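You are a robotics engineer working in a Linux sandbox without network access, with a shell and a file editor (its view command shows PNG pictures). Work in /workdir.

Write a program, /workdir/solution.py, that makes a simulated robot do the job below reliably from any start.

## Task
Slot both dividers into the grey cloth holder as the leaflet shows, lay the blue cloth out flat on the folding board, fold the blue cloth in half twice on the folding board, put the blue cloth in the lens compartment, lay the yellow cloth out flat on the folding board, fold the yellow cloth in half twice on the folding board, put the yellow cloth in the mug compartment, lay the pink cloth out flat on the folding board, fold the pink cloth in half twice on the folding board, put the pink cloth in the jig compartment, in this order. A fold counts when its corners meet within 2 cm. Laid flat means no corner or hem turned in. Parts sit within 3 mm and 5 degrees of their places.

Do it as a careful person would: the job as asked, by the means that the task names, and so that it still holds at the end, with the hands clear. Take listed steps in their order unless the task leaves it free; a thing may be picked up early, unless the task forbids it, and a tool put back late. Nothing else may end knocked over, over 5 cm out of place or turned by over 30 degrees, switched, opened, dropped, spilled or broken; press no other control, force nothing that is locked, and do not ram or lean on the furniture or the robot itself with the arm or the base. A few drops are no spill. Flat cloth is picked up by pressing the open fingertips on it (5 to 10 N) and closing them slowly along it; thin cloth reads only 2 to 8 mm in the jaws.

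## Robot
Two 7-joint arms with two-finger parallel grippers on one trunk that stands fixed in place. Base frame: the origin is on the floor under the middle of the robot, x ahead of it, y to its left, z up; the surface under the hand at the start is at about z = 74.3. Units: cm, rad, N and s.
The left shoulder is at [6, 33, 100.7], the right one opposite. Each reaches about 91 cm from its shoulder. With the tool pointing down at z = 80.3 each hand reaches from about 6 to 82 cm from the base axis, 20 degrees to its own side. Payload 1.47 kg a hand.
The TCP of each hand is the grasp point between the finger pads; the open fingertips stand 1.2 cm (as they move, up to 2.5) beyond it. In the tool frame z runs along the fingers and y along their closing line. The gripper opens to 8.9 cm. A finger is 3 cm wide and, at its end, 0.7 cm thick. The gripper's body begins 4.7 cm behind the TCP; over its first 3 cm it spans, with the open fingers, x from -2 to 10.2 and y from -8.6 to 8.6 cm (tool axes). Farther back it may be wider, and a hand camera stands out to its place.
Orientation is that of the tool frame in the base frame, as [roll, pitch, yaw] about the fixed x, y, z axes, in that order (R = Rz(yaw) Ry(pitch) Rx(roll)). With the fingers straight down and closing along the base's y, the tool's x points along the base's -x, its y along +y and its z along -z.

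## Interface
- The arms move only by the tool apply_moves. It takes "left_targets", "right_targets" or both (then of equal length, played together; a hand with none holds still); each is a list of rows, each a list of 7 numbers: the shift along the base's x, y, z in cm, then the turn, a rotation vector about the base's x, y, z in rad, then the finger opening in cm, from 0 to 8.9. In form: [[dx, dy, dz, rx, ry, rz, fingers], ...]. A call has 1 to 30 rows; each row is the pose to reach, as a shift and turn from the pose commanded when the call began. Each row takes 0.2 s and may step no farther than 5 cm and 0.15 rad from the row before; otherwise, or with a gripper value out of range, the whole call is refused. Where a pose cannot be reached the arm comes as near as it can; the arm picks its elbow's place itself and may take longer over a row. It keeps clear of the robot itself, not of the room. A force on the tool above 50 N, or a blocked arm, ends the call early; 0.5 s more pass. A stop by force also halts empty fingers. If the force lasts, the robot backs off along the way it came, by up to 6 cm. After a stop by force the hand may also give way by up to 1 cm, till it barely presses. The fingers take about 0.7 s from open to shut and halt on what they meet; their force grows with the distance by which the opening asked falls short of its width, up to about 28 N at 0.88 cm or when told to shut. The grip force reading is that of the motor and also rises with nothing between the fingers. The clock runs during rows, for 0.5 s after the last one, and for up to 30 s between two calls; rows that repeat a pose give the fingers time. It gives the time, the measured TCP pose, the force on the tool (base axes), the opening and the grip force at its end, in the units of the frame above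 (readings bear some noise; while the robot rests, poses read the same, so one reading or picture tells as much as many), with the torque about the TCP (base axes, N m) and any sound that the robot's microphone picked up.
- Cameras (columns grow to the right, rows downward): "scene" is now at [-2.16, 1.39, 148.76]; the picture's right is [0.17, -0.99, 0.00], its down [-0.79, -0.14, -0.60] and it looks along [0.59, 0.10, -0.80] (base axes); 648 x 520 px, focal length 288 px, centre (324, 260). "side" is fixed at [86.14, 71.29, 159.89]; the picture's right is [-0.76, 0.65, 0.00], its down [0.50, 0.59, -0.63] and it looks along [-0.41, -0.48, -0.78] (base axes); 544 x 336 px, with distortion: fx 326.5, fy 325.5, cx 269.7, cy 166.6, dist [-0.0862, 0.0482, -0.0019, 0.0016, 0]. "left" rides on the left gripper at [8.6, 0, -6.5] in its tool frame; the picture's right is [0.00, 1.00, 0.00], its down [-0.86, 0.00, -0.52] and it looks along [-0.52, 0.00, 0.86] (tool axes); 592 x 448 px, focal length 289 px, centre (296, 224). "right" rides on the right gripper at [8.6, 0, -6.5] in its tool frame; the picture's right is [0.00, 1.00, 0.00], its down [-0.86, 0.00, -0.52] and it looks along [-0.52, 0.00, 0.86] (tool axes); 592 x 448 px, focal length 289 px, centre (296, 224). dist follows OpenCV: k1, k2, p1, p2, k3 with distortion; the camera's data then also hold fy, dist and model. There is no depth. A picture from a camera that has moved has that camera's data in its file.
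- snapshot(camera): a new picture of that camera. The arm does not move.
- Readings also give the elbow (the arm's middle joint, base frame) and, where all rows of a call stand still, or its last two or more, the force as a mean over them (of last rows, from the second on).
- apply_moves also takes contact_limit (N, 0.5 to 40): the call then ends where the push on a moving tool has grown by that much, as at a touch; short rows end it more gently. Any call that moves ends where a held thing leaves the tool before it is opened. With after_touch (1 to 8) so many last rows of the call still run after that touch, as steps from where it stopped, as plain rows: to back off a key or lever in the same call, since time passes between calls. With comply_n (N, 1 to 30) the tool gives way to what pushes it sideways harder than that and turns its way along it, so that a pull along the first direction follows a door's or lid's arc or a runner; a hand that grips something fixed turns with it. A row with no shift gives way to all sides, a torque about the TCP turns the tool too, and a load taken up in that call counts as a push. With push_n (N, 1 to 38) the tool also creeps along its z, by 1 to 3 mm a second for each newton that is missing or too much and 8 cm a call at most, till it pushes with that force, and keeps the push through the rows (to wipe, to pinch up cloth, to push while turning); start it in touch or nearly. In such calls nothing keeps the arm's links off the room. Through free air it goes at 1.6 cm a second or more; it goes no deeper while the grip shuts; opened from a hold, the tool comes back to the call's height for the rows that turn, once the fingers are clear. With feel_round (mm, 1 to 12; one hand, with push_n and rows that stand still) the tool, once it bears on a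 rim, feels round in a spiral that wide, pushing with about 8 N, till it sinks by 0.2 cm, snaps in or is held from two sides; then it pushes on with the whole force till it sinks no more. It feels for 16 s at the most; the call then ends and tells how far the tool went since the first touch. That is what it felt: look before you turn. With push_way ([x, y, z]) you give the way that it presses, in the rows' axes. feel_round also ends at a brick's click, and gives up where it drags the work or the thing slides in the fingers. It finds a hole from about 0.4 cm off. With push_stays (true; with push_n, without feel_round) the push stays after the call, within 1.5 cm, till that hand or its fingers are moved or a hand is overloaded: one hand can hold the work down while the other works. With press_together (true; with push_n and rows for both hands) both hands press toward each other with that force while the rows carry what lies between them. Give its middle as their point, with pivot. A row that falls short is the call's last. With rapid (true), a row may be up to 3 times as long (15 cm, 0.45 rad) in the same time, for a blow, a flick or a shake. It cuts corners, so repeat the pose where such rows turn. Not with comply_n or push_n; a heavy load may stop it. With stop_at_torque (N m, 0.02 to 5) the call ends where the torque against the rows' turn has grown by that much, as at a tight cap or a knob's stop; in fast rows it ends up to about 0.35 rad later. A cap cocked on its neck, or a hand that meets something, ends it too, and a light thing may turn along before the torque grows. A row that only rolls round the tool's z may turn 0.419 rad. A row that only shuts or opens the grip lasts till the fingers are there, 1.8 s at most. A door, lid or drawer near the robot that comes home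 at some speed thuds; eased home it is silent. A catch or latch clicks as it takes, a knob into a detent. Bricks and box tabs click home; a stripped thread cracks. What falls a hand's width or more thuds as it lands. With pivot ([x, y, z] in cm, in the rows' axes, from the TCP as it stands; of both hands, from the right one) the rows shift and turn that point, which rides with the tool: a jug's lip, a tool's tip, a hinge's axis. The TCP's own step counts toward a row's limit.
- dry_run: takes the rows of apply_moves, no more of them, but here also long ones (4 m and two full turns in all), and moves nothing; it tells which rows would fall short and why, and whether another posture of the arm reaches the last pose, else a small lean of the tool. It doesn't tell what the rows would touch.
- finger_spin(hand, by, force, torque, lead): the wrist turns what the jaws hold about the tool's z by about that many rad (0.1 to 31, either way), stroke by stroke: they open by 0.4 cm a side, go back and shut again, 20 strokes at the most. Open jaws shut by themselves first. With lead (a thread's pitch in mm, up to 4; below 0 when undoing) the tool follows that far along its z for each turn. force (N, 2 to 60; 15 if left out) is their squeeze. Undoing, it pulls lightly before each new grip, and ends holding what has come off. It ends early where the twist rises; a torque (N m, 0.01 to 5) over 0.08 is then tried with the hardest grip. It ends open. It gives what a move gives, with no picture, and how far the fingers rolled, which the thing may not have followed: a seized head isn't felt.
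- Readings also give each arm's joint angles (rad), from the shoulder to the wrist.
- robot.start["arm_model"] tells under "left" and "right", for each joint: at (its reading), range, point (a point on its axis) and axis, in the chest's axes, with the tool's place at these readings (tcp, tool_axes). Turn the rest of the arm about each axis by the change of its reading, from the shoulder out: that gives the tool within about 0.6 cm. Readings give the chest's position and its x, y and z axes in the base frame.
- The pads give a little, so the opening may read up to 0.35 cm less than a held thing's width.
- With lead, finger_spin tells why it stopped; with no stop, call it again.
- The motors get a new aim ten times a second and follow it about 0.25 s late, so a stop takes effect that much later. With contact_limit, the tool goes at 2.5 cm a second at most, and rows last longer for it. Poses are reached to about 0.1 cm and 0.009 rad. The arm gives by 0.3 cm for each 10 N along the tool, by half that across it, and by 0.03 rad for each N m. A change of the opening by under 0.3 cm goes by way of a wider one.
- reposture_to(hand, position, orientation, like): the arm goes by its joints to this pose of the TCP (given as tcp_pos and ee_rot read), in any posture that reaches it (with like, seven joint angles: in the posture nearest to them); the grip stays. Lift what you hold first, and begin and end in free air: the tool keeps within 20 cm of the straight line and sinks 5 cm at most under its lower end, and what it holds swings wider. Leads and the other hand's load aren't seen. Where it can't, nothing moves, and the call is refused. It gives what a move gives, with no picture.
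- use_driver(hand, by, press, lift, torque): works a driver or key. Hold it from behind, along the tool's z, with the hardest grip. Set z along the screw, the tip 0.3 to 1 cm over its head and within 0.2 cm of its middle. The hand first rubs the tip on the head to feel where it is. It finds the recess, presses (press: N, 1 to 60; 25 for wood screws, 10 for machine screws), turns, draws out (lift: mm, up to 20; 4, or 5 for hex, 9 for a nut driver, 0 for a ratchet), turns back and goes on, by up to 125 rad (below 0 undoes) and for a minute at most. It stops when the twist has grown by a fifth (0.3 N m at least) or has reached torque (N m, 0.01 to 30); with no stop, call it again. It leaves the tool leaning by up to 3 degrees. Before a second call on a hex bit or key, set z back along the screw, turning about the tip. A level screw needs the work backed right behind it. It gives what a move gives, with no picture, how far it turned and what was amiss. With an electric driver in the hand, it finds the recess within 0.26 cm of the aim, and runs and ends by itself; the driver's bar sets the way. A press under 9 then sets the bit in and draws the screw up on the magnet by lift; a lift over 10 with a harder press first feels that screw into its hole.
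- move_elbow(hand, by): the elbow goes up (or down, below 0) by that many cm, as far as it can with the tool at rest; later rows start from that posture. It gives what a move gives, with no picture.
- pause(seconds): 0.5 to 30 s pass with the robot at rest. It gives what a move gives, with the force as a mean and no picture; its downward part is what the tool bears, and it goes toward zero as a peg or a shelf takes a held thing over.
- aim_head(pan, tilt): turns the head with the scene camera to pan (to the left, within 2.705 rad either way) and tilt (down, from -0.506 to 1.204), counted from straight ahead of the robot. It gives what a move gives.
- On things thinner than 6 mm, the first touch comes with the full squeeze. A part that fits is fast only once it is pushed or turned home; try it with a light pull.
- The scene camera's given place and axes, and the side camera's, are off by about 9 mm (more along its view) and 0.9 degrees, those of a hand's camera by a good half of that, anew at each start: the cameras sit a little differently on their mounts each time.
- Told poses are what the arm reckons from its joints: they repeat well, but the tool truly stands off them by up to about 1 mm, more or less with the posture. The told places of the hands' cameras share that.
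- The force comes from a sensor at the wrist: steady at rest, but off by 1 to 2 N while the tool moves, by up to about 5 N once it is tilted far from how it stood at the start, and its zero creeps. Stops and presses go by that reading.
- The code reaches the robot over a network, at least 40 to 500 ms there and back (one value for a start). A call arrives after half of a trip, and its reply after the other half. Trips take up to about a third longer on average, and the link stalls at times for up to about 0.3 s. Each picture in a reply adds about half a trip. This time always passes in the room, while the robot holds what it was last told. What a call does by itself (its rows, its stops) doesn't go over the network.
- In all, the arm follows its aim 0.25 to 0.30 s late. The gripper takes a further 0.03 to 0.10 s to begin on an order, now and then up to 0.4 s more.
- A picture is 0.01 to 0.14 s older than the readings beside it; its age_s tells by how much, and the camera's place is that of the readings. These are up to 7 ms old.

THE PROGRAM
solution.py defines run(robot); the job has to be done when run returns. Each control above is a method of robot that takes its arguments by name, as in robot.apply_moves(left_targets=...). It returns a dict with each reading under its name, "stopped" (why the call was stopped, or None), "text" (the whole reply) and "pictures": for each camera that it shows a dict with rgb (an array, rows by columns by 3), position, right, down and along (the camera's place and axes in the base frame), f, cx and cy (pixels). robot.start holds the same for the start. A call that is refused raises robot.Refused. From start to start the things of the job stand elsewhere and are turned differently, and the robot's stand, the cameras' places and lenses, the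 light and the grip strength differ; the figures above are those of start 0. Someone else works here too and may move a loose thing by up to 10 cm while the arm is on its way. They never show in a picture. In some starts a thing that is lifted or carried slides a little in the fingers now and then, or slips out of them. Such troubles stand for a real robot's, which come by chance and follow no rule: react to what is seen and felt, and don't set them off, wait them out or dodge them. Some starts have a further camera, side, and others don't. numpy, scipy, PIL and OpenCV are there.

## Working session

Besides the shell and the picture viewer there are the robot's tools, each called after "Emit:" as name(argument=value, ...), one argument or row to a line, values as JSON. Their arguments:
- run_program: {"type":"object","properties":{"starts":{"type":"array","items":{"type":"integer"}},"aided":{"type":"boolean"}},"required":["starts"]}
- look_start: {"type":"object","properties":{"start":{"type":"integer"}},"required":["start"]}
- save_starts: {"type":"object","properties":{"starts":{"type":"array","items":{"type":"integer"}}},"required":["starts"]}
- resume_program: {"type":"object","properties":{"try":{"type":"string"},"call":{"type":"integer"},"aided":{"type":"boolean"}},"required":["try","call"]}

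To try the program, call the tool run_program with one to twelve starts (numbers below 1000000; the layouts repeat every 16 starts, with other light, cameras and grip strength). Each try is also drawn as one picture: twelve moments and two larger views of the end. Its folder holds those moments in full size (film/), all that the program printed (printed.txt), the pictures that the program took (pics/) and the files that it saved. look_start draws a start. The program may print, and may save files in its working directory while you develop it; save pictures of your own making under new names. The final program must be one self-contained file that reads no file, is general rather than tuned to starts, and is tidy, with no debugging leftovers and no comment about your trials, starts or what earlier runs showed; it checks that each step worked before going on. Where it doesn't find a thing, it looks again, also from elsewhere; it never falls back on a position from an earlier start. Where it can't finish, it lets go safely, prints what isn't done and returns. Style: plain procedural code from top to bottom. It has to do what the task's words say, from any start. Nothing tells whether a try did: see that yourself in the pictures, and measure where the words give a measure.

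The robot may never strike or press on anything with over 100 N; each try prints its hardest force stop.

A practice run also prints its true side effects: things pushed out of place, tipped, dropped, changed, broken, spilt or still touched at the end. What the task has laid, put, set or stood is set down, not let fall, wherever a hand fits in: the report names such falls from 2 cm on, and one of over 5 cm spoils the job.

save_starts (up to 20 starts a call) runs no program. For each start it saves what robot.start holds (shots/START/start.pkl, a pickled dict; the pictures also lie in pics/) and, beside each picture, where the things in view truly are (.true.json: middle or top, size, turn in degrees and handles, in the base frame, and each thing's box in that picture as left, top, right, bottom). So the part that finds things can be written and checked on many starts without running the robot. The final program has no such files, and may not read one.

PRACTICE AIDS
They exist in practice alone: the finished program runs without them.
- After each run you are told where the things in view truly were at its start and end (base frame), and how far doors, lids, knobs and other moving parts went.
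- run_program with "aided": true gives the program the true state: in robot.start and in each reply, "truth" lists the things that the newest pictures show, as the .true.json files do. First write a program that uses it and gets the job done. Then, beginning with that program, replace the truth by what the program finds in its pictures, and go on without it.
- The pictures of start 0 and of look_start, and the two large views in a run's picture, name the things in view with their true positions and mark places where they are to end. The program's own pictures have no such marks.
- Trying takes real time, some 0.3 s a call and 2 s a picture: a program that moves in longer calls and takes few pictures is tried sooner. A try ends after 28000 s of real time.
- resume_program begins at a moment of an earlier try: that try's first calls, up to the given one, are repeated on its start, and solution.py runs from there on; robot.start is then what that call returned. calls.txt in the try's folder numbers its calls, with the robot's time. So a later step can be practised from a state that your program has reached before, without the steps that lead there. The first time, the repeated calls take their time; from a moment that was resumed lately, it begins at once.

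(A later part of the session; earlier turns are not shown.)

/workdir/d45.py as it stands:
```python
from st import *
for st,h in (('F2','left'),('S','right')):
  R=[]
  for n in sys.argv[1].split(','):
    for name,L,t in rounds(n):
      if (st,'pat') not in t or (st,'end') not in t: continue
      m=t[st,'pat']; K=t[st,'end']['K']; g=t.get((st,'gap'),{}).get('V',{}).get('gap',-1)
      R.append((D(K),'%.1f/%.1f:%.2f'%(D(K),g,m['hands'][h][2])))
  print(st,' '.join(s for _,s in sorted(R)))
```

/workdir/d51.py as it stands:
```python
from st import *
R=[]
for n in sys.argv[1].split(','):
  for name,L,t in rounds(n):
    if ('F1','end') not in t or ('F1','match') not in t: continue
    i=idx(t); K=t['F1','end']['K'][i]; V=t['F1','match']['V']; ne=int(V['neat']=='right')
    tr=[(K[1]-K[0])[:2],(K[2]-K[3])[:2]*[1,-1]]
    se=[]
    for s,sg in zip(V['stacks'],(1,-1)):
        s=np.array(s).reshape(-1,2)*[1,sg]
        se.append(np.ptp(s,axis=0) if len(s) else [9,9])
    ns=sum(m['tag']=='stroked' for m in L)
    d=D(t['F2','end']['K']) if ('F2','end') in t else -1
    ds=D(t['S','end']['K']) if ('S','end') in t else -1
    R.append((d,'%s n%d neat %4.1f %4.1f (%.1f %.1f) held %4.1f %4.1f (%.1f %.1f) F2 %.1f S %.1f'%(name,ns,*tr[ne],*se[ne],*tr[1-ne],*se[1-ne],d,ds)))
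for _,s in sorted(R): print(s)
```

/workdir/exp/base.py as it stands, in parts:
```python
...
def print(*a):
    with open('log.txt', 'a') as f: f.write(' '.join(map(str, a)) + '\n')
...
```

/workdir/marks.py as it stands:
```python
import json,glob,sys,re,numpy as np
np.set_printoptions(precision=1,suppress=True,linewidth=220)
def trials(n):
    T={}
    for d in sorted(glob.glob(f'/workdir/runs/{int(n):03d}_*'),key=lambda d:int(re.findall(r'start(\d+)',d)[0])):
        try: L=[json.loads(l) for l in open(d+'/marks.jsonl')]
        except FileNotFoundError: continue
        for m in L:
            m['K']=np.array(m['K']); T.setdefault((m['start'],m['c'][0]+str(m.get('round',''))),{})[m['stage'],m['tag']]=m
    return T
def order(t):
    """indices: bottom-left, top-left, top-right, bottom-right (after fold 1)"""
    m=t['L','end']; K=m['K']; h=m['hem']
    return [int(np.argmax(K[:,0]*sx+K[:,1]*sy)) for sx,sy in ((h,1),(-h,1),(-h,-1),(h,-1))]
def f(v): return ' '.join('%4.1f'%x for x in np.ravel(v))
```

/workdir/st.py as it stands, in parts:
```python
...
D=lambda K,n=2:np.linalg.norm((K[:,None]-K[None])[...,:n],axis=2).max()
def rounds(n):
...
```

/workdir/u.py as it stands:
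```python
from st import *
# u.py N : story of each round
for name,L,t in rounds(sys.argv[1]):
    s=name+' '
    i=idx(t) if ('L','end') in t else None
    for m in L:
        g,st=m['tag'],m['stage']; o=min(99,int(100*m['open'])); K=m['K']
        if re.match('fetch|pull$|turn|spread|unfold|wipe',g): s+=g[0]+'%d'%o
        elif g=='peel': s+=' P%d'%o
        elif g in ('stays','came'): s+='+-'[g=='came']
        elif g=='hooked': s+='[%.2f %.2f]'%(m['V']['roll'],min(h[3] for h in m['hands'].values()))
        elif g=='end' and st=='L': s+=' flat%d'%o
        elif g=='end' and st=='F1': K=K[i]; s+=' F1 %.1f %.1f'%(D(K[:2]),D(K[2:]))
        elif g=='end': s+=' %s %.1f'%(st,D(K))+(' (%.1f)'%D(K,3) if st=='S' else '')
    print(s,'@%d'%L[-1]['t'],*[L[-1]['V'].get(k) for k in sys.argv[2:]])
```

Emit:
run_program(
  starts=[272,273,274,275,276,278,279,280,281,282,283,285],
  aided=true,
)

```text
start 272: the program ran to its end; ended at 2456 s after 1168 calls; force stops 0; side effects: none; picture: runs/059_start272/film.png
truly, at the start (base frame, cm): green divider middle [69.0, 13.5, 76.6], turned -90.0 degrees; orange divider middle [73.0, 13.5, 76.6], turned -90.0 degrees; blue cloth middle [42.8, 45.5, 75.4], its own corners [[47.9, 37.5, 75.8], [54.5, 53.0, 74.2], [35.3, 55.5, 74.1], [33.3, 38.0, 74.4]], 47% lying open; folding board top [50.0, 13.5, 74.3], turned 90.0 degrees; lens compartment top [43.9, -14.9, 74.4], turned 90.0 degrees; yellow cloth middle [54.8, 43.5, 75.5], its own corners [[49.5, 34.4, 74.1], [58.7, 34.6, 74.1], [60.0, 50.8, 74.1], [49.6, 49.2, 74.1]], 31% lying open; mug compartment top [43.9, -32.1, 74.4], turned 90.0 degrees; pink cloth middle [71.1, 47.4, 75.2], its own corners [[81.6, 38.5, 74.7], [78.9, 58.6, 74.1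], [64.4, 56.0, 74.1], [61.1, 38.3, 74.1]], 51% lying open; jig compartment top [61.1, -14.9, 74.4], turned 90.0 degrees
truly, at the end (base frame, cm): green divider middle [52.5, -23.5, 76.6], turned -90.0 degrees; orange divider middle [52.5, -23.4, 76.6], turned -180.0 degrees; blue cloth middle [43.6, -15.5, 75.1], its own corners [[49.5, -9.7, 75.0], [49.3, -10.1, 74.8], [49.1, -9.0, 75.4], [50.6, -9.8, 75.4]], 27% lying open; folding board top [50.0, 13.5, 74.3], turned 90.0 degrees; lens compartment top [43.9, -14.9, 74.4], turned 90.0 degrees; yellow cloth middle [49.6, 14.4, 74.6], its own corners [[61.7, 28.3, 74.6], [37.6, 24.8, 76.7], [38.0, 0.9, 74.4], [63.2, 3.2, 74.4]], 97% lying open; mug compartment top [43.9, -32.1, 74.4], turned 90.0 degrees; pink cloth middle [71.1, 47.3, 75.2], its own corners [[81.6, 38.5, 74.6], [78.9, 58.6, 74.1], [64.4, 56.1, 74.1], [61.5, 37.4, 74.1]], 52% lying open; jig compartment top [61.1, -14.9, 74.4], turned 90.0 degrees; leaflet middle [88.6, 15.2, 87.3], turned -96.0 degrees
Stopped, as time. Not done: lay out, fold and stow the yellow cloth; lay out, fold and stow the pink cloth

start 273: the program ran to its end; ended at 2436 s after 1211 calls; force stops 0; side effects: none; picture: runs/059_start273/film.png
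truly, at the start (base frame, cm): green divider middle [69.0, -1.5, 76.6], turned -90.0 degrees; orange divider middle [77.2, 0.7, 76.2], turned -89.0 degrees; blue cloth middle [42.3, 26.6, 75.4], its own corners [[49.4, 18.3, 74.1], [53.6, 33.0, 77.0], [33.2, 36.2, 74.1], [31.7, 15.2, 74.2]], 53% lying open; folding board top [50.0, -1.5, 74.3], turned 90.0 degrees; lens compartment top [43.9, -29.9, 74.4], turned 90.0 degrees; yellow cloth middle [54.8, 28.6, 75.5], its own corners [[49.1, 19.6, 74.1], [58.7, 19.6, 74.1], [60.0, 35.8, 74.1], [49.7, 34.2, 74.1]], 31% lying open; mug compartment top [43.9, -47.1, 74.4], turned 90.0 degrees; pink cloth middle [73.4, 33.4, 74.1], its own corners [[85.0, 18.2, 74.1], [88.5, 44.0, 74.2], [62.5, 47.7, 74.1], [59.8, 22.5, 76.7]], 100% lying open; jig compartment top [61.1, -29.9, 74.4], turned 90.0 degrees
truly, at the end (base frame, cm): green divider middle [52.5, -38.5, 76.6], turned -90.0 degrees; orange divider middle [52.5, -38.5, 76.6], turned 0.0 degrees; blue cloth middle [43.0, -29.6, 75.1], its own corners [[37.4, -23.2, 75.1], [37.3, -23.4, 74.8], [37.4, -23.4, 74.6], [37.8, -24.1, 74.6]], 26% lying open; folding board top [50.0, -1.5, 74.3], turned 90.0 degrees; lens compartment top [43.9, -29.9, 74.4], turned 90.0 degrees; yellow cloth middle [44.0, -48.0, 75.0], its own corners [[49.9, -41.0, 75.4], [50.4, -42.2, 74.5], [49.7, -42.0, 74.6], [50.4, -42.6, 74.7]], 27% lying open; mug compartment top [43.9, -47.1, 74.4], turned 90.0 degrees; pink cloth middle [55.2, -1.5, 74.6], its own corners [[62.1, -13.6, 74.4], [61.8, -13.0, 74.6], [62.1, 9.7, 74.4], [60.6, 10.8, 74.4]], 50% lying open; jig compartment top [61.1, -29.9, 74.4], turned 90.0 degrees; leaflet middle [90.1, -2.8, 87.3], turned -87.0 degrees
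Stopped, as time. Not done: lay out, fold and stow the pink cloth

start 274: the program ran to its end; ended at 2423 s after 1171 calls; force stops 0; side effects: none; picture: runs/059_start274/film.png
truly, at the start (base frame, cm): green divider middle [59.0, -21.5, 76.6], turned -90.0 degrees; orange divider middle [63.0, -21.5, 76.6], turned -90.0 degrees; blue cloth middle [33.2, 11.3, 75.5], its own corners [[40.1, 2.6, 77.0], [45.5, 19.4, 74.2], [25.6, 20.7, 74.1], [27.1, 0.9, 74.3]], 44% lying open; folding board top [40.0, -21.5, 74.3], turned 90.0 degrees; lens compartment top [33.9, -49.9, 74.4], turned 90.0 degrees; yellow cloth middle [44.8, 8.5, 75.5], its own corners [[39.1, -0.5, 74.1], [48.6, -0.4, 74.1], [50.0, 15.8, 74.1], [39.6, 14.2, 74.1]], 31% lying open; mug compartment top [33.9, -67.1, 74.4], turned 90.0 degrees; pink cloth middle [63.1, 11.6, 74.2], its own corners [[75.2, -3.1, 74.1], [77.8, 22.6, 74.2], [51.7, 25.6, 74.1], [49.7, 0.0, 76.1]], 100% lying open; jig compartment top [51.1, -49.9, 74.4], turned 90.0 degrees; leaflet middle [75.1, -25.7, 87.3], turned -92.0 degrees
truly, at the end (base frame, cm): green divider middle [42.5, -58.5, 76.6], turned -90.0 degrees; orange divider middle [42.4, -58.4, 76.6], turned -180.0 degrees; blue cloth middle [33.1, -51.1, 75.0], its own corners [[27.3, -44.8, 75.5], [27.1, -44.9, 75.0], [27.5, -44.9, 74.9], [28.2, -44.6, 74.8]], 26% lying open; folding board top [40.0, -21.5, 74.3], turned 90.0 degrees; lens compartment top [33.9, -49.9, 74.4], turned 90.0 degrees; yellow cloth middle [38.8, -21.6, 74.5], its own corners [[52.2, -8.8, 74.4], [52.0, -34.1, 74.4], [26.4, -33.3, 74.4], [26.6, -8.8, 74.5]], 99% lying open; mug compartment top [33.9, -67.1, 74.4], turned 90.0 degrees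; pink cloth middle [63.1, 11.5, 74.1], its own corners [[75.2, -3.1, 74.1], [77.8, 22.6, 74.2], [51.7, 25.6, 74.1], [49.4, -0.3, 74.4]], 100% lying open; jig compartment top [51.1, -49.9, 74.4], turned 90.0 degrees
Stopped, as time. Not done: lay out, fold and stow the yellow cloth; lay out, fold and stow the pink cloth

start 275: the program ran to its end; ended at 1233 s after 608 calls; force stops 0; side effects: none; picture: runs/059_start275/film.png
truly, at the start (base frame, cm): green divider middle [69.0, 13.5, 76.6], turned -90.0 degrees; orange divider middle [73.0, 13.5, 76.6], turned -90.0 degrees; blue cloth middle [42.8, 45.9, 75.4], its own corners [[47.6, 38.8, 76.7], [53.7, 54.9, 75.2], [37.6, 56.3, 75.1], [37.9, 34.4, 74.3]], 50% lying open; folding board top [50.0, 13.5, 74.3], turned 90.0 degrees; lens compartment top [43.9, -14.9, 74.4], turned 90.0 degrees; yellow cloth middle [54.8, 43.5, 75.5], its own corners [[49.6, 34.4, 74.1], [58.7, 34.6, 74.1], [60.0, 50.8, 74.1], [49.6, 49.2, 74.1]], 31% lying open; mug compartment top [43.9, -32.1, 74.4], turned 90.0 degrees; pink cloth middle [70.2, 43.6, 75.2], its own corners [[80.6, 34.5, 74.7], [76.8, 54.3, 74.1], [62.3, 52.9, 74.1], [60.2, 34.4, 74.1]], 51% lying open; jig compartment top [61.1, -14.9, 74.4], turned 90.0 degrees
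truly, at the end (base frame, cm): green divider middle [52.5, -23.5, 76.6], turned -90.0 degrees; orange divider middle [52.5, -23.5, 76.6], turned 180.0 degrees; blue cloth middle [45.1, -15.6, 75.0], its own corners [[51.2, -9.4, 75.0], [50.2, -8.9, 74.9], [49.9, -9.0, 75.3], [51.0, -9.2, 75.0]], 27% lying open; folding board top [50.0, 13.5, 74.3], turned 90.0 degrees; lens compartment top [43.9, -14.9, 74.4], turned 90.0 degrees; yellow cloth middle [44.8, -32.3, 75.0], its own corners [[50.9, -27.3, 75.8], [50.1, -25.8, 74.5], [50.9, -25.9, 74.6], [50.8, -26.2, 75.1]], 27% lying open; mug compartment top [43.9, -32.1, 74.4], turned 90.0 degrees; pink cloth middle [62.7, -15.6, 74.9], its own corners [[56.0, -21.2, 75.5], [56.1, -20.9, 75.0], [56.4, -21.7, 74.9], [57.2, -21.5, 74.5]], 26% lying open; jig compartment top [61.1, -14.9, 74.4], turned 90.0 degrees

start 276: the program ran to its end; ended at 2205 s after 1109 calls; force stops 0; side effects: none; picture: runs/059_start276/film.png
truly, at the start (base frame, cm): green divider middle [64.0, -6.5, 76.6], turned -90.0 degrees; orange divider middle [67.9, -6.8, 76.6], turned -90.0 degrees; blue cloth middle [35.3, 20.9, 75.2], its own corners [[38.3, 11.6, 74.1], [44.9, 29.6, 76.2], [28.0, 30.6, 74.1], [25.9, 11.8, 74.3]], 50% lying open; folding board top [45.0, -6.5, 74.3], turned 90.0 degrees; lens compartment top [38.9, -34.9, 74.4], turned 90.0 degrees; yellow cloth middle [49.8, 23.5, 75.5], its own corners [[44.6, 14.4, 74.1], [53.7, 14.6, 74.1], [55.0, 30.8, 74.1], [44.6, 29.2, 74.1]], 31% lying open; mug compartment top [38.9, -52.1, 74.4], turned 90.0 degrees; pink cloth middle [69.0, 25.8, 74.1], its own corners [[83.0, 12.8, 74.1], [82.2, 38.8, 74.2], [55.9, 38.3, 74.1], [56.7,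 12.6, 74.2]], 100% lying open; jig compartment top [56.1, -34.9, 74.4], turned 90.0 degrees
truly, at the end (base frame, cm): green divider middle [47.5, -43.6, 76.6], turned -90.0 degrees; orange divider middle [47.5, -43.5, 76.6], turned -180.0 degrees; blue cloth middle [38.1, -35.8, 75.1], its own corners [[31.8, -29.2, 75.1], [32.3, -30.4, 74.9], [31.8, -30.8, 74.9], [31.8, -30.8, 75.1]], 26% lying open; folding board top [45.0, -6.5, 74.3], turned 90.0 degrees; lens compartment top [38.9, -34.9, 74.4], turned 90.0 degrees; yellow cloth middle [38.4, -52.6, 74.9], its own corners [[32.9, -45.9, 75.3], [32.4, -46.4, 74.9], [32.7, -46.3, 74.6], [33.1, -45.8, 74.5]], 26% lying open; mug compartment top [38.9, -52.1, 74.4], turned 90.0 degrees; pink cloth middle [57.5, -35.5, 74.9], its own corners [[51.4, -41.5, 75.6], [51.0, -41.4, 75.1], [51.0, -41.0, 74.9], [50.9, -40.5, 74.5]], 26% lying open; jig compartment top [56.1, -34.9, 74.4], turned 90.0 degrees

start 278: the program ran to its end; ended at 2463 s after 1203 calls; force stops 0; side effects: none; picture: runs/059_start278/film.png
truly, at the start (base frame, cm): green divider middle [69.0, 3.5, 76.6], turned -90.0 degrees; orange divider middle [73.0, 3.5, 76.6], turned -90.0 degrees; blue cloth middle [42.0, 37.3, 75.3], its own corners [[48.7, 29.6, 74.1], [53.2, 46.7, 74.4], [34.3, 47.1, 76.3], [33.0, 29.3, 74.4]], 50% lying open; folding board top [50.0, 3.5, 74.3], turned 90.0 degrees; lens compartment top [43.9, -24.9, 74.4], turned 90.0 degrees; yellow cloth middle [54.8, 33.5, 75.5], its own corners [[49.1, 24.6, 74.1], [58.7, 24.6, 74.1], [60.0, 40.8, 74.1], [49.6, 39.2, 74.1]], 31% lying open; mug compartment top [43.9, -42.1, 74.4], turned 90.0 degrees; pink cloth middle [73.8, 37.7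, 75.2], its own corners [[82.4, 28.5, 74.1], [82.1, 48.1, 74.1], [66.2, 46.8, 74.1], [63.6, 29.1, 74.1]], 50% lying open; jig compartment top [61.1, -24.9, 74.4], turned 90.0 degrees
truly, at the end (base frame, cm): green divider middle [52.6, -33.5, 76.6], turned -90.0 degrees; orange divider middle [52.6, -33.4, 76.6], turned -180.0 degrees; blue cloth middle [42.8, -24.9, 75.1], its own corners [[37.8, -18.3, 74.7], [42.2, -20.7, 75.5], [37.3, -18.5, 74.6], [36.8, -19.5, 74.5]], 26% lying open; folding board top [50.0, 3.5, 74.3], turned 90.0 degrees; lens compartment top [43.9, -24.9, 74.4], turned 90.0 degrees; yellow cloth middle [43.1, -43.2, 75.1], its own corners [[37.5, -36.7, 75.5], [37.3, -37.0, 74.9], [37.1, -37.1, 74.7], [37.1, -38.0, 74.5]], 26% lying open; mug compartment top [43.9, -42.1, 74.4], turned 90.0 degrees; pink cloth middle [50.8, 3.0, 74.6], its own corners [[56.2, -10.5, 74.4], [56.9, -10.3, 74.7], [58.0, 15.0, 74.4], [56.6, 15.7, 74.4]], 52% lying open; jig compartment top [61.1, -24.9, 74.4], turned 90.0 degrees; leaflet middle [89.3, 7.5, 87.3], turned -89.0 degrees
Stopped, as time. Not done: lay out, fold and stow the pink cloth

start 279: the program ran to its end; ended at 1352 s after 600 calls; force stops 0; side effects: none; picture: runs/059_start279/film.png
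truly, at the start (base frame, cm): green divider middle [64.0, -1.5, 76.6], turned -90.0 degrees; orange divider middle [68.0, -1.5, 76.6], turned -90.0 degrees; blue cloth middle [37.6, 30.0, 75.6], its own corners [[44.1, 23.2, 76.3], [49.0, 38.5, 75.2], [30.2, 40.3, 75.3], [29.0, 19.4, 74.8]], 44% lying open; folding board top [45.0, -1.5, 74.3], turned 90.0 degrees; lens compartment top [38.9, -29.9, 74.4], turned 90.0 degrees; yellow cloth middle [49.8, 28.5, 75.5], its own corners [[44.1, 19.5, 74.1], [53.7, 19.6, 74.1], [55.0, 35.8, 74.1], [44.6, 34.2, 74.1]], 31% lying open; mug compartment top [38.9, -47.1, 74.4], turned 90.0 degrees; pink cloth middle [67.1, 31.9, 75.2], its own corners [[75.2, 23.7, 74.6], [74.8, 41.8, 74.1], [57.6, 40.5, 74.1], [57.9, 22.5, 74.1]], 47% lying open; jig compartment top [56.1, -29.9, 74.4], turned 90.0 degrees
truly, at the end (base frame, cm): green divider middle [47.5, -38.6, 76.6], turned -90.0 degrees; orange divider middle [47.5, -38.5, 76.6], turned -180.0 degrees; blue cloth middle [38.5, -30.5, 74.9], its own corners [[32.6, -24.1, 76.1], [32.4, -24.2, 75.2], [32.9, -24.3, 75.0], [33.3, -24.2, 74.5]], 27% lying open; folding board top [45.0, -1.5, 74.3], turned 90.0 degrees; lens compartment top [38.9, -29.9, 74.4], turned 90.0 degrees; yellow cloth middle [38.4, -47.8, 75.1], its own corners [[33.1, -41.7, 74.5], [33.0, -42.2, 75.8], [32.1, -41.7, 74.9], [32.9, -41.9, 74.9]], 27% lying open; mug compartment top [38.9, -47.1, 74.4], turned 90.0 degrees; pink cloth middle [56.0, -29.2, 75.1], its own corners [[50.5, -23.6, 74.6], [49.4, -23.2, 74.5], [49.4, -23.4, 75.0], [51.1, -23.9, 74.5]], 27% lying open; jig compartment top [56.1, -29.9, 74.4], turned 90.0 degrees

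start 280: the program ran to its end; ended at 1662 s after 786 calls; force stops 0; side effects: none; picture: runs/059_start280/film.png
truly, at the start (base frame, cm): green divider middle [64.0, 3.5, 76.6], turned -90.0 degrees; orange divider middle [68.0, 3.5, 76.6], turned -90.0 degrees; blue cloth middle [39.4, 35.0, 75.8], its own corners [[47.2, 27.0, 74.3], [49.6, 44.0, 75.1], [32.3, 44.8, 76.7], [32.8, 24.1, 74.2]], 47% lying open; folding board top [45.0, 3.5, 74.3], turned 90.0 degrees; lens compartment top [38.9, -24.9, 74.4], turned 90.0 degrees; yellow cloth middle [49.8, 33.5, 75.5], its own corners [[44.5, 24.4, 74.1], [53.7, 24.6, 74.1], [55.0, 40.8, 74.1], [44.6, 39.2, 74.1]], 31% lying open; mug compartment top [38.9, -42.1, 74.4], turned 90.0 degrees; pink cloth middle [65.4, 33.7, 75.3], its own corners [[74.3, 23.6, 74.1], [73.8, 44.3, 74.1], [57.9, 42.8, 74.1], [55.8, 25.4, 74.1]], 50% lying open; jig compartment top [56.1, -24.9, 74.4], turned 90.0 degrees
truly, at the end (base frame, cm): green divider middle [47.5, -33.5, 76.6], turned -90.0 degrees; orange divider middle [47.5, -33.5, 76.6], turned 180.0 degrees; blue cloth middle [39.6, -25.8, 74.9], its own corners [[44.8, -19.1, 74.5], [44.8, -19.0, 74.7], [45.2, -19.0, 74.8], [44.1, -19.1, 75.5]], 27% lying open; folding board top [45.0, 3.5, 74.3], turned 90.0 degrees; lens compartment top [38.9, -24.9, 74.4], turned 90.0 degrees; yellow cloth middle [39.5, -43.0, 74.9], its own corners [[45.3, -37.0, 74.8], [44.8, -36.4, 75.3], [45.3, -36.1, 75.1], [44.9, -37.4, 74.9]], 28% lying open; mug compartment top [38.9, -42.1, 74.4], turned 90.0 degrees; pink cloth middle [56.9, -25.5, 74.9], its own corners [[49.9, -31.1, 75.4], [50.6, -31.5, 75.0], [50.8, -31.4, 74.9], [50.8, -31.3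, 74.7]], 27% lying open; jig compartment top [56.1, -24.9, 74.4], turned 90.0 degrees

start 281: the program ran to its end; ended at 2414 s after 1138 calls; force stops 0; side effects: none; picture: runs/059_start281/film.png
truly, at the start (base frame, cm): green divider middle [64.0, 3.5, 76.6], turned -90.0 degrees; orange divider middle [68.0, 3.5, 76.6], turned -90.0 degrees; blue cloth middle [37.0, 34.0, 75.4], its own corners [[42.7, 26.3, 76.0], [48.2, 42.3, 74.6], [28.1, 43.3, 74.1], [29.0, 24.6, 74.4]], 47% lying open; folding board top [45.0, 3.5, 74.3], turned 90.0 degrees; lens compartment top [38.9, -24.9, 74.4], turned 90.0 degrees; yellow cloth middle [49.8, 33.5, 75.5], its own corners [[44.1, 24.5, 74.1], [53.7, 24.6, 74.1], [55.0, 40.8, 74.1], [44.6, 39.2, 74.1]], 31% lying open; mug compartment top [38.9, -42.1, 74.4], turned 90.0 degrees; pink cloth middle [64.9, 33.7, 75.3], its own corners [[73.5, 23.5, 74.1], [72.8, 44.4, 74.1], [57.1, 43.0, 74.1], [55.4, 26.9, 74.1]], 49% lying open; jig compartment top [56.1, -24.9, 74.4], turned 90.0 degrees
truly, at the end (base frame, cm): green divider middle [47.6, -33.6, 76.6], turned -90.0 degrees; orange divider middle [47.6, -33.5, 76.6], turned 180.0 degrees; blue cloth middle [39.2, -25.8, 74.9], its own corners [[45.5, -20.1, 74.7], [45.3, -20.3, 74.5], [44.9, -19.0, 75.1], [45.8, -19.8, 74.9]], 29% lying open; folding board top [45.0, 3.5, 74.3], turned 90.0 degrees; lens compartment top [38.9, -24.9, 74.4], turned 90.0 degrees; yellow cloth middle [38.0, -42.6, 75.1], its own corners [[33.2, -36.1, 76.0], [32.6, -36.1, 74.9], [32.1, -36.2, 74.6], [32.2, -36.6, 74.5]], 26% lying open; mug compartment top [38.9, -42.1, 74.4], turned 90.0 degrees; pink cloth middle [43.2, 8.1, 75.0], its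 own corners [[49.7, 13.8, 74.6], [48.9, 14.6, 74.5], [49.1, 14.3, 75.0], [49.3, 14.4, 74.4]], 27% lying open; jig compartment top [56.1, -24.9, 74.4], turned 90.0 degrees; leaflet middle [80.6, -7.5, 87.3], turned -93.0 degrees
Stopped, as time. Not done: lay out, fold and stow the pink cloth

start 282: the program ran to its end; ended at 2083 s after 988 calls; force stops 0; side effects: none; picture: runs/059_start282/film.png
truly, at the start (base frame, cm): green divider middle [64.0, 3.5, 76.6], turned -90.0 degrees; orange divider middle [70.3, 3.2, 76.2], turned -91.0 degrees; blue cloth middle [38.0, 36.1, 75.3], its own corners [[45.8, 27.2, 76.0], [50.5, 44.3, 74.7], [31.5, 46.6, 74.1], [31.0, 23.9, 74.8]], 52% lying open; folding board top [45.0, 3.5, 74.3], turned 90.0 degrees; lens compartment top [38.9, -24.9, 74.4], turned 90.0 degrees; yellow cloth middle [49.8, 33.5, 75.5], its own corners [[44.0, 24.5, 74.1], [53.7, 24.6, 74.1], [55.0, 40.8, 74.1], [44.6, 39.2, 74.1]], 31% lying open; mug compartment top [38.9, -42.1, 74.4], turned 90.0 degrees; pink cloth middle [65.2, 35.1, 75.3], its own corners [[73.9, 25.0, 74.1], [73.3, 45.7, 74.1], [57.3, 44.5, 74.1], [55.6, 27.6, 74.1]], 50% lying open; jig compartment top [56.1, -24.9, 74.4], turned 90.0 degrees; leaflet middle [82.4, 2.1, 87.3], turned -89.0 degrees
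truly, at the end (base frame, cm): green divider middle [47.5, -33.5, 76.6], turned -90.0 degrees; orange divider middle [47.5, -33.4, 76.6], turned -180.0 degrees; blue cloth middle [37.8, -25.8, 74.9], its own corners [[32.2, -19.2, 74.6], [32.2, -19.5, 74.5], [32.9, -19.2, 75.4], [31.9, -19.5, 75.4]], 28% lying open; folding board top [45.0, 3.5, 74.3], turned 90.0 degrees; lens compartment top [38.9, -24.9, 74.4], turned 90.0 degrees; yellow cloth middle [38.1, -43.0, 74.9], its own corners [[33.3, -36.1, 75.3], [32.4, -36.6, 75.0], [32.4, -36.5, 74.8], [32.3, -36.7, 74.5]], 27% lying open; mug compartment top [38.9, -42.1, 74.4], turned 90.0 degrees; pink cloth middle [56.6, -25.9, 75.2], its own corners [[51.2, -31.7, 75.8], [50.4, -31.5, 75.2], [50.0, -31.9, 75.0], [51.3, -31.7, 74.5]], 26% lying open; jig compartment top [56.1, -24.9, 74.4], turned 90.0 degrees

start 283: the program ran to its end; ended at 1678 s after 733 calls; force stops 0; side effects: none; picture: runs/059_start283/film.png
truly, at the start (base frame, cm): green divider middle [64.0, 3.5, 76.6], turned -90.0 degrees; orange divider middle [68.0, 3.5, 76.6], turned -90.0 degrees; blue cloth middle [36.4, 34.9, 75.3], its own corners [[41.1, 26.5, 74.4], [48.0, 43.2, 74.9], [29.7, 45.4, 76.1], [30.5, 22.5, 74.1]], 52% lying open; folding board top [45.0, 3.5, 74.3], turned 90.0 degrees; lens compartment top [38.9, -24.9, 74.4], turned 90.0 degrees; yellow cloth middle [49.8, 33.5, 75.5], its own corners [[44.3, 24.4, 74.1], [53.7, 24.6, 74.1], [55.0, 40.8, 74.1], [44.6, 39.2, 74.1]], 31% lying open; mug compartment top [38.9, -42.1, 74.4], turned 90.0 degrees; pink cloth middle [66.8, 37.7, 75.2], its own corners [[75.6, 28.6, 74.1], [74.5, 48.2, 74.1], [59.5, 47.0, 74.1], [56.8,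 28.6, 74.1]], 50% lying open; jig compartment top [56.1, -24.9, 74.4], turned 90.0 degrees
truly, at the end (base frame, cm): green divider middle [47.5, -33.5, 76.6], turned -90.0 degrees; orange divider middle [47.5, -33.5, 76.6], turned -180.0 degrees; blue cloth middle [37.6, -24.6, 75.1], its own corners [[32.6, -18.0, 75.8], [32.4, -19.8, 74.5], [32.5, -18.8, 74.5], [31.7, -18.2, 74.5]], 26% lying open; folding board top [45.0, 3.5, 74.3], turned 90.0 degrees; lens compartment top [38.9, -24.9, 74.4], turned 90.0 degrees; yellow cloth middle [37.9, -42.5, 74.9], its own corners [[32.6, -35.6, 75.0], [32.4, -36.0, 74.8], [32.5, -36.1, 74.6], [32.8, -35.6, 74.5]], 26% lying open; mug compartment top [38.9, -42.1, 74.4], turned 90.0 degrees; pink cloth middle [56.5, -25.7, 74.9], its own corners [[50.0, -31.4, 75.6], [50.4, -31.5, 75.0], [50.5, -31.7, 74.9], [50.1, -31.3, 74.5]], 27% lying open; jig compartment top [56.1, -24.9, 74.4], turned 90.0 degrees

start 285: the program ran to its end; ended at 2437 s after 1208 calls; force stops 0; side effects: none; picture: runs/059_start285/film.png
truly, at the start (base frame, cm): green divider middle [59.0, -31.5, 76.6], turned -90.0 degrees; orange divider middle [63.0, -31.5, 76.6], turned -90.0 degrees; blue cloth middle [34.0, 3.1, 75.6], its own corners [[41.7, -4.7, 76.8], [45.8, 12.1, 74.1], [25.0, 10.7, 75.1], [26.9, -10.1, 74.3]], 52% lying open; folding board top [40.0, -31.5, 74.3], turned 90.0 degrees; lens compartment top [33.9, -59.9, 74.4], turned 90.0 degrees; yellow cloth middle [44.8, -1.5, 75.5], its own corners [[39.0, -10.5, 74.1], [48.7, -10.4, 74.1], [50.0, 5.8, 74.1], [39.6, 4.1, 74.1]], 31% lying open; mug compartment top [33.9, -77.1, 74.4], turned 90.0 degrees; pink cloth middle [60.9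, 2.3, 75.3], its own corners [[67.2, -5.5, 75.4], [72.4, 10.6, 74.1], [51.2, 9.8, 74.4], [50.9, -7.6, 74.1]], 48% lying open; jig compartment top [51.1, -59.9, 74.4], turned 90.0 degrees; leaflet middle [79.0, -22.8, 87.3], turned -83.0 degrees
truly, at the end (base frame, cm): green divider middle [42.5, -68.6, 76.6], turned -90.0 degrees; orange divider middle [42.4, -68.5, 76.7], turned 180.0 degrees; blue cloth middle [34.5, -60.9, 75.0], its own corners [[41.0, -55.1, 74.9], [40.6, -55.0, 74.7], [39.8, -54.0, 75.4], [40.1, -55.0, 75.2]], 27% lying open; folding board top [40.0, -31.5, 74.3], turned 90.0 degrees; lens compartment top [33.9, -59.9, 74.4], turned 90.0 degrees; yellow cloth middle [40.3, -32.6, 74.5], its own corners [[28.0, -45.4, 74.4], [51.9, -46.0, 74.4], [52.3, -21.1, 74.4], [27.5, -20.1, 74.5]], 97% lying open; mug compartment top [33.9, -77.1, 74.4], turned 90.0 degrees; pink cloth middle [60.9, 2.2, 75.2], its own corners [[67.2, -5.5, 75.4], [72.4, 10.6, 74.1], [51.1, 9.8, 74.3], [51.2, -8.9, 74.1]], 51% lying open; jig compartment top [51.1, -59.9, 74.4], turned 90.0 degrees; leaflet middle [79.0, -22.8, 87.3], turned -83.0 degrees
Stopped, as time. Not done: lay out, fold and stow the yellow cloth; lay out, fold and stow the pink cloth
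```

```bash
cd /workdir; python3 u.py 59 | sed 's/\[[^]]*\]/./g' | cut -c1-170; python3 - <<'E'
from st import *
R=[]
for name,L,t in rounds(59):
    if ('S','end') not in t: continue
    P=[m for m in L if m['stage']=='S' and m['tag']=='pat']; f_=t.get(('S','felt'))
    s='%s D %.1f pat %s'%(name,D(t['S','end']['K']),[m['V']['pat'] for m in P])
    if f_:
        V=f_['V']; loc=(f_['K'][:,:2]-V['centre'])@np.array(V['inward']).T-V['corner']
        s+=' gap %.1f D2 %.1f (%.1f) corner %s far %s'%(V['gap'],D(f_['K']),D(f_['K'],3),np.round(V['corner'],1),loc.max(axis=0).round(1))
    R.append((D((f_ or t['S','end'])['K']),s))
for _,s in sorted(R): print(s)
E
```

```text
272b0 f47t54s57t66s67t71s73 flat99 F1 0.2 1.5 F2 1.8 P24..+ P47...+ @844
272b1 s68w97w97 flat97 F1 2.3 1.0 P51...+ @1222
272b2 s70 flat97 F1 2.1 1.0 P54...+ @1513
272b3 s69 flat98 F1 1.3 0.5 F2 1.5 S 1.7 (1.7) @1816
272y0 f32f52s56t61s61t53s56t75s90w98w98t98s97 @2447
273b0 f53t93 flat98 F1 0.3 1.2 F2 0.4 S 0.9 (1.1) @702
273y0 f28t51s54t64s69t75s85 flat97 F1 1.3 0.4 F2 1.8 P28.+ P39.+ @1358
273y1 s50t43s44t89s90 flat98 F1 0.8 1.9 P51.+ @1821
273y2 s75 flat98 F1 1.1 0.9 F2 1.2 S 1.6 (1.7) @2158
273p0 f99t94s93 flat99 F1 1.9 0.7 P53. @2424
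274b0 f44t76s81 flat99 F1 0.5 1.0 P52...- @567
274b1 t35s35t45s44t43s45t60s64t78s79t76s75t82s83w95w96 flat96 F1 5.1 5.1 P45..+ @1575
274b2 s67 flat97 F1 0.2 1.1 F2 0.8 S 1.1 (1.2) @1899
274y0 f33s52t97s97 flat98 F1 2.0 1.1 P52.+ @2300
274y1 s71w99 @2413
275b0 f50s75 flat99 F1 1.2 0.3 F2 0.4 S 1.4 (1.4) @489
275y0 f33s54t98 flat98 F1 1.7 0.7 F2 1.6 S 1.7 (2.3) @831
275p0 f56t84s85w99 flat99 F1 1.1 1.4 F2 1.9 S 1.3 (1.6) @1229
276b0 f50s93 flat99 F1 1.6 0.6 F2 1.6 S 2.0 (2.0)u28 P26..+ P39.+ @881
276b1 t64s63t65s63w96t95s94 flat97 F1 0.6 1.3 F2 1.5 S 1.6 (1.6) @1478
276y0 f31s56 flat99 F1 0.4 0.9 F2 0.7 S 0.9 (1.0) @1815
276p0 f99t92s93 flat99 F1 0.3 1.9 F2 1.4 S 1.1 (1.5) @2201
278b0 f50t79s90 flat99 F1 0.5 1.1 F2 5.2 S 5.5 (5.6) @625
278y0 f34s57t95s94 flat99 F1 0.8 1.4 F2 1.6 S 1.8 (2.2)u26 P42.+ @1221
278y1 t61s57t56s57t70s75 flat96 F1 0.5 1.6 F2 4.6 P27.+ P45.+ @1805
278y2 s64t85s86 flat98 F1 0.7 1.3 F2 1.3 S 1.4 (1.7) @2254
278p0 f52t88s87 flat99 F1 1.6 0.7 @2456
279b0 f44t87s90w99 flat99 F1 1.1 1.1 F2 1.1 S 0.9 (1.8) @614
279y0 f34t70s71 flat98 F1 0.3 1.2 F2 1.5 S 1.0 (1.4) @988
279p0 f49s98 flat99 F1 0.6 0.7 F2 1.3 S 1.8 (1.9) @1348
280b0 f47t96 flat98 F1 1.1 0.2 F2 0.8 S 1.0 (1.2) @521
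280y0 f33s70w94t95 flat98 F1 0.4 0.7 F2 3.0 P27.+ P44.+ @940
280y1 s73 flat98 F1 1.3 0.8 F2 1.1 S 1.4 (1.4) @1283
280p0 f50t89s89 flat99 F1 0.4 1.3 F2 0.6 S 0.9 (1.1) @1658
281b0 f47s85 flat99 F1 1.9 0.3 P52..+ @474
281b1 s81 flat99 F1 0.5 1.9 F2 0.8 S 2.0 (2.1)u26 P23..+ P33.+ @952
281b2 s55t91s93 flat97 F1 1.6 1.3 P52..+ @1332
281b3 s71 flat99 F1 1.3 0.6 F2 0.9 S 1.4 (1.5) @1634
281y0 f32s59 flat99 F1 0.3 1.1 F2 1.0 S 1.2 (1.9) @1960
281p0 f51t85s86w95w95t95s97 flat99 F1 1.6 0.8 @2405
282b0 f52s65t73s73 flat99 F1 0.4 0.9 F2 0.7 S 1.0 (1.3) @625
282y0 f32t61s62 flat99 F1 0.9 0.2 F2 1.6 S 1.2 (1.5) @996
282p0 f52t79s79 flat99 F1 0.8 2.5 P51...+ @1425
282p1 s71 flat99 F1 1.1 2.1 P50.+ @1658
282p2  P51..+s79 flat99 F1 1.1 1.4 F2 1.2 S 1.3 (1.5) @2080
283b0 f52s96 flat99 F1 2.1 1.7 P53.+ @514
283b1 s73 flat99 F1 1.4 0.3 F2 1.3 S 1.8 (2.3) @868
283y0 f32t65s66 flat98 F1 0.4 1.2 F2 0.6 S 0.6 (0.6) @1268
283p0 f51t89s89 flat99 F1 0.7 1.2 F2 0.6 S 0.6 (1.1) @1674
285b0 f52t79s90w99w99 flat99 F1 1.0 0.2 F2 1.7 P27.+ P37.+ @624
285b1 t56s57t61s61t76s81w98w97 flat97 @1088
285b2  flat99 F1 0.9 1.0 F2 18.0 P33.+ P43.+ @1451
285b3 t63s62t77s78 flat99 F1 2.2 1.2 F2 3.4 P27.+ P50..+ @2019
285b4 s68 flat98 F1 1.4 0.1 F2 0.9 S 1.6 (1.6) @2321
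285y0 f32s61 @2428
283y0 D 0.6 pat [0.63, 0.6] gap 0.1 D2 0.6 (0.6) corner [-6.5 -6.4] far [0.5 0.3]
283p0 D 0.6 pat [0.65, 0.6] gap 0.6 D2 0.6 (1.1) corner [-6.2 -6.6] far [0.6 0.2]
279b0 D 0.9 pat [0.56, 0.56] gap 0.2 D2 0.9 (1.7) corner [-5.8 -6.5] far [0.1 0.8]
276y0 D 0.9 pat [0.64, 0.59] gap 0.7 D2 0.9 (1.0) corner [-6.2 -6.4] far [0.4 0.6]
280p0 D 0.9 pat [0.58, 0.53] gap 0.8 D2 0.9 (1.2) corner [-6.3 -6.6] far [1.  0.3]
273b0 D 0.9 pat [0.65, 0.61] gap 0.1 D2 1.0 (1.1) corner [-6.5 -6.6] far [0.7 0.4]
279y0 D 1.0 pat [0.58, 0.55] gap 1.0 D2 1.0 (1.4) corner [-5.4 -6.6] far [0.4 0.7]
282b0 D 1.0 pat [0.57, 0.57] gap 1.1 D2 1.0 (1.2) corner [-5.6 -6.6] far [0.2 0.6]
280b0 D 1.0 pat [0.57, 0.55] gap 1.0 D2 1.1 (1.3) corner [-5.8 -6. ] far [0.  0.9]
276p0 D 1.1 pat [0.61, 0.61] gap 0.3 D2 1.1 (1.6) corner [-5.  -6.4] far [0.3 0.9]
281y0 D 1.2 pat [0.56, 0.56] gap 1.1 D2 1.1 (1.9) corner [-5.8 -6.6] far [0.3 0.9]
274b2 D 1.1 pat [0.58, 0.61] gap 0.1 D2 1.1 (1.2) corner [-5.2 -6.6] far [0.2 0.9]
282y0 D 1.2 pat [0.61, 0.58] gap 1.1 D2 1.2 (1.4) corner [-6.  -6.5] far [0.6 0.8]
275p0 D 1.3 pat [0.56, 0.61] gap 0.6 D2 1.3 (1.6) corner [-5.1 -6.6] far [1.1 0.6]
282p2 D 1.3 pat [0.59, 0.56] gap 1.2 D2 1.3 (1.5) corner [-6.  -6.6] far [ 1.2 -0. ]
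278y2 D 1.4 pat [0.53, 0.6] gap 0.1 D2 1.4 (1.7) corner [-5.4 -6.5] far [1.4 0.1]
280y1 D 1.4 pat [0.55, 0.55] gap 0.0 D2 1.4 (1.4) corner [-5.9 -6.2] far [1.2 0.3]
281b3 D 1.4 pat [0.5, 0.56] gap 1.2 D2 1.4 (1.5) corner [-5.8 -6.6] far [1.2 0.6]
275b0 D 1.4 pat [0.61, 0.61] gap 0.2 D2 1.4 (1.4) corner [-6.  -6.2] far [0.5 0.2]
276b1 D 1.6 pat [0.56, 0.53] gap 0.1 D2 1.6 (1.6) corner [-5.7 -6.6] far [1.5 0.1]
285b4 D 1.6 pat [0.6, 0.57] gap 1.6 D2 1.6 (1.7) corner [-6.  -6.6] far [1.2 0.7]
273y2 D 1.6 pat [0.61, 0.55] gap 1.2 D2 1.7 (1.8) corner [-6.  -6.4] far [1.5 0.6]
275y0 D 1.7 pat [0.59, 0.58] gap 1.3 D2 1.7 (2.1) corner [-6.1 -6.6] far [1.3 0.5]
272b3 D 1.7 pat [0.54, 0.49] gap 1.7 D2 1.7 (1.7) corner [-5.8 -6.5] far [1.1 1.4]
278y0 D 1.8 pat [0.46, 0.52] gap 1.7 D2 1.8 (2.2) corner [-4.8 -6.6] far [1.1 1.5]
283b1 D 1.8 pat [0.64, 0.54] gap 1.2 D2 1.8 (2.2) corner [-6.8 -6.6] far [1.6 0.3]
279p0 D 1.8 pat [0.59, 0.5] gap 0.1 D2 1.8 (1.8) corner [-6.6 -6.6] far [1.5 0.5]
281b1 D 2.0 pat [0.58, 0.53] gap 1.9 D2 2.0 (2.1) corner [-7.2 -6.6] far [1.1 0.1]
276b0 D 2.0 pat [0.57, 0.55] gap 1.9 D2 2.1 (2.1) corner [-5.9 -6.6] far [1.  1.5]
278b0 D 5.5 pat [0.63, 0.47] gap 0.5 D2 5.5 (5.6) corner [-6.4 -6.6] far [2.3 4.9]
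```

```bash
cd /workdir && python3 d51.py 59; python3 d45.py 59 | head -1; python3 - <<'E'
from st import *
for name,L,t in rounds(59):
    s=''
    for j,m in enumerate(L):
        if m['tag']=='wipe':
            nx=[x for x in L[j+1:j+4]]
            h=[x for x in nx if x['tag']=='ear out']
            if not h: s+=' | none'; continue
            p=min(h[0]['hands'].values(),key=lambda q:q[2]); k=np.linalg.norm(m['K'][:,:2]-p[:2],axis=1).argmin()
            c=m['K'][:,:2].mean(axis=0); u=m['K'][k,:2]-c; u/=np.linalg.norm(u)
            s+=' | w%.1f z%.1f'%(max(m['V']['widths']),m['K'][k,2])+''.join(' %.1f/%.1f'%((x['K'][k,:2]-m['K'][k,:2])@u,x['K'][k,2]) for x in nx[1:])
    if s: print(name+s[:230])
E
```

```text
272b1 n3 neat  1.4 -1.8 (1.5 1.7) held  0.1  1.0 (0.1 0.0) F2 -1.0 S -1.0
272b2 n1 neat  1.8 -1.1 (1.7 1.1) held -0.8  0.6 (1.0 0.8) F2 -1.0 S -1.0
273p0 n0 neat  1.6 -1.0 (1.5 1.1) held -0.1 -0.7 (0.2 0.5) F2 -1.0 S -1.0
273y1 n2 neat  1.2 -1.5 (1.3 1.3) held  0.1  0.8 (9.0 9.0) F2 -1.0 S -1.0
274b0 n3 neat  0.5 -0.2 (0.0 0.0) held -1.0  0.2 (1.2 0.3) F2 -1.0 S -1.0
274b1 n3 neat  2.6 -4.4 (6.3 2.5) held  3.8 -3.4 (1.6 1.6) F2 -1.0 S -1.0
274y0 n3 neat  0.9 -1.8 (0.9 1.7) held -0.7 -0.8 (0.5 2.1) F2 -1.0 S -1.0
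278p0 n0 neat  1.4 -0.7 (1.5 0.9) held  0.7 -0.2 (0.1 0.1) F2 -1.0 S -1.0
281b0 n0 neat  1.2 -1.5 (1.2 1.5) held  0.2 -0.2 (0.0 0.1) F2 -1.0 S -1.0
281b2 n3 neat  1.0 -1.2 (0.9 1.1) held -1.2  0.5 (8.5 1.3) F2 -1.0 S -1.0
281p0 n2 neat  0.8 -1.4 (0.8 1.3) held -0.7  0.3 (0.7 0.3) F2 -1.0 S -1.0
282p0 n3 neat  1.0 -2.3 (1.0 2.3) held  0.1 -0.8 (0.9 1.4) F2 -1.0 S -1.0
282p1 n3 neat  1.6 -1.3 (1.7 1.3) held -1.0  0.4 (1.0 0.5) F2 -1.0 S -1.0
283b0 n3 neat  1.2 -1.7 (1.1 1.7) held -0.7  1.5 (0.7 1.5) F2 -1.0 S -1.0
273b0 n1 neat  0.5 -1.1 (0.5 1.1) held  0.0  0.3 (0.1 0.1) F2 0.4 S 0.9
275b0 n0 neat  0.5 -1.1 (0.5 1.1) held  0.3 -0.0 (0.1 0.2) F2 0.4 S 1.4
283p0 n1 neat -0.1 -1.2 (0.1 1.1) held -0.5  0.5 (0.8 0.7) F2 0.6 S 0.6
280p0 n1 neat  0.0 -1.3 (0.1 1.2) held  0.2 -0.3 (0.3 0.2) F2 0.6 S 0.9
283y0 n1 neat  0.3 -1.2 (0.3 1.0) held  0.4 -0.2 (0.1 0.1) F2 0.6 S 0.6
282b0 n0 neat  0.8 -0.5 (0.9 0.5) held  0.4 -0.1 (0.0 0.1) F2 0.7 S 1.0
276y0 n1 neat  0.1 -0.9 (0.1 0.9) held  0.4 -0.2 (0.2 0.1) F2 0.7 S 0.9
274b2 n1 neat  0.1 -1.1 (0.1 0.8) held  0.1  0.2 (0.1 0.0) F2 0.8 S 1.1
281b1 n0 neat  1.1 -1.5 (1.1 1.5) held  0.5  0.0 (0.0 0.0) F2 0.8 S 2.0
280b0 n1 neat  0.7 -0.8 (0.6 0.8) held  0.0 -0.2 (0.0 0.1) F2 0.8 S 1.0
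285b4 n0 neat  0.1 -1.4 (0.1 1.3) held  0.0  0.1 (0.1 0.1) F2 0.9 S 1.6
281b3 n0 neat  0.6 -1.1 (0.6 1.1) held  0.6 -0.2 (0.0 0.1) F2 0.9 S 1.4
281y0 n0 neat  0.9 -0.6 (0.7 0.5) held  0.3 -0.1 (0.0 0.1) F2 1.0 S 1.2
279b0 n1 neat  0.0 -1.1 (0.1 1.0) held -0.9  0.7 (1.0 0.7) F2 1.1 S 0.9
280y1 n3 neat  0.7 -1.1 (0.8 1.1) held -0.8 -0.0 (0.9 0.1) F2 1.1 S 1.4
273y2 n3 neat -1.1 -0.3 (0.0 0.0) held  0.2 -0.9 (0.0 0.9) F2 1.2 S 1.6
282p2 n0 neat  0.8 -1.2 (0.7 1.0) held  1.1 -0.1 (0.1 0.1) F2 1.2 S 1.3
278y2 n0 neat  0.2 -1.3 (0.3 1.1) held  0.6 -0.3 (0.0 0.1) F2 1.3 S 1.4
283b1 n1 neat  0.3 -0.1 (0.0 0.1) held  1.4 -0.2 (0.0 0.1) F2 1.3 S 1.8
279p0 n1 neat  0.1 -0.6 (0.1 0.0) held  0.7  0.1 (0.0 0.1) F2 1.3 S 1.8
276p0 n3 neat  0.9 -1.7 (0.9 1.5) held  0.1 -0.3 (0.1 0.5) F2 1.4 S 1.1
276b1 n3 neat -1.3 -0.2 (0.0 0.0) held -0.6  0.0 (0.7 0.1) F2 1.5 S 1.6
272b3 n0 neat  0.5 -1.2 (0.5 1.3) held  0.5  0.2 (0.1 0.1) F2 1.5 S 1.7
279y0 n0 neat  0.9 -0.8 (0.9 0.9) held -0.3 -0.1 (0.1 0.1) F2 1.5 S 1.0
276b0 n1 neat  0.9 -1.3 (0.9 1.2) held  0.5  0.3 (0.2 0.1) F2 1.6 S 2.0
282y0 n1 neat  0.2 -0.0 (0.1 0.1) held  0.7 -0.5 (0.7 0.5) F2 1.6 S 1.2
278y0 n1 neat  0.7 -0.3 (0.1 0.1) held  1.3 -0.4 (0.1 0.1) F2 1.6 S 1.8
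275y0 n1 neat  0.9 -1.4 (0.7 1.3) held  0.3  0.6 (0.1 0.1) F2 1.6 S 1.7
285b0 n0 neat  0.7 -0.7 (0.7 0.7) held  0.2 -0.0 (0.6 0.2) F2 1.7 S -1.0
272b0 n0 neat  0.6 -1.4 (0.7 1.4) held -0.2  0.0 (0.1 0.1) F2 1.8 S -1.0
273y0 n2 neat  1.3 -0.3 (0.1 0.0) held -0.3 -0.3 (0.3 0.3) F2 1.8 S -1.0
275p0 n3 neat  0.5 -1.3 (0.4 1.2) held  1.1 -0.2 (0.1 0.1) F2 1.9 S 1.3
280y0 n1 neat  0.7 -0.1 (0.1 0.1) held  0.3 -0.2 (0.2 0.1) F2 3.0 S -1.0
285b3 n3 neat -0.8 -0.9 (0.0 0.0) held  0.8 -2.0 (0.0 0.0) F2 3.4 S -1.0
278y1 n1 neat  0.1 -1.6 (0.1 0.0) held  0.5 -0.2 (0.1 0.2) F2 4.6 S -1.0
278b0 n1 neat  0.7 -0.9 (0.9 0.9) held  0.5 -0.1 (0.1 0.1) F2 5.2 S 5.5
285b2 n3 neat  0.4 -0.8 (0.2 0.6) held  1.0 -0.1 (0.0 0.1) F2 18.0 S -1.0
F2 0.4/0.4:0.55 0.4/0.5:0.51 0.6/0.3:0.52 0.6/0.5:0.50 0.6/0.5:0.52 0.7/0.6:0.53 0.7/0.8:0.53 0.8/0.4:0.53 0.8/0.8:0.48 0.8/0.8:0.53 0.9/1.0:0.35 0.9/1.0:0.50 1.0/1.0:0.49 1.1/0.6:0.47 1.1/0.6:0.50 1.2/0.7:0.53 1.2/1.1:0.51 1.3/0.5:0.45 1.3/1.6:0.49 1.3/1.1:0.43 1.4/1.1:0.53 1.5/0.9:0.53 1.5/1.1:0.53 1.5/1.3:0.42 1.6/1.6:0.51 1.6/0.9:0.55 1.6/1.2:0.58 1.6/1.4:0.51 1.7/1.8:0.37 1.8/4.0:0.59 1.8/1.7:0.50 1.9/1.1:0.51 3.0/3.1:0.53 3.4/2.0:0.32 4.6/2.5:0.48 5.2/0.8:0.56 18.0/-1.0:1.08
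272b1 | w3.2 z0.1 0.6/0.1 0.6/0.1 | w3.2 z0.1 0.1/0.1 0.1/0.1
272y0 | w5.3 z1.0 2.1/2.4 2.1/2.4 | w3.2 z2.4 -0.1/2.4 -0.1/2.4
274b1 | w3.4 z0.6 0.8/1.1 0.8/1.1 | w3.3 z0.1 -0.1/0.1 0.1/0.1
274y1 | w3.1 z0.1 0.1/0.1
275p0 | w3.5 z1.0 0.8/1.1 0.8/1.1
276b1 | w3.6 z0.1 0.4/0.1 0.5/0.1
279b0 | w2.9 z0.1 0.1/0.1 0.1/0.1
280y0 | w3.2 z1.3 0.6/1.1 0.6/1.1
281p0 | w3.2 z0.1 0.2/0.1 0.2/0.1 | w3.2 z0.1 -0.1/0.1 -0.1/0.1
285b0 | w3.4 z0.9 0.1/0.7 0.3/0.7 | w3.1 z0.7 -0.1/0.7 0.1/0.7
285b1 | w3.6 z-0.0 0.4/-0.0 0.4/-0.0 | w3.0 z-0.0 -0.1/-0.0 -0.1/-0.0
```

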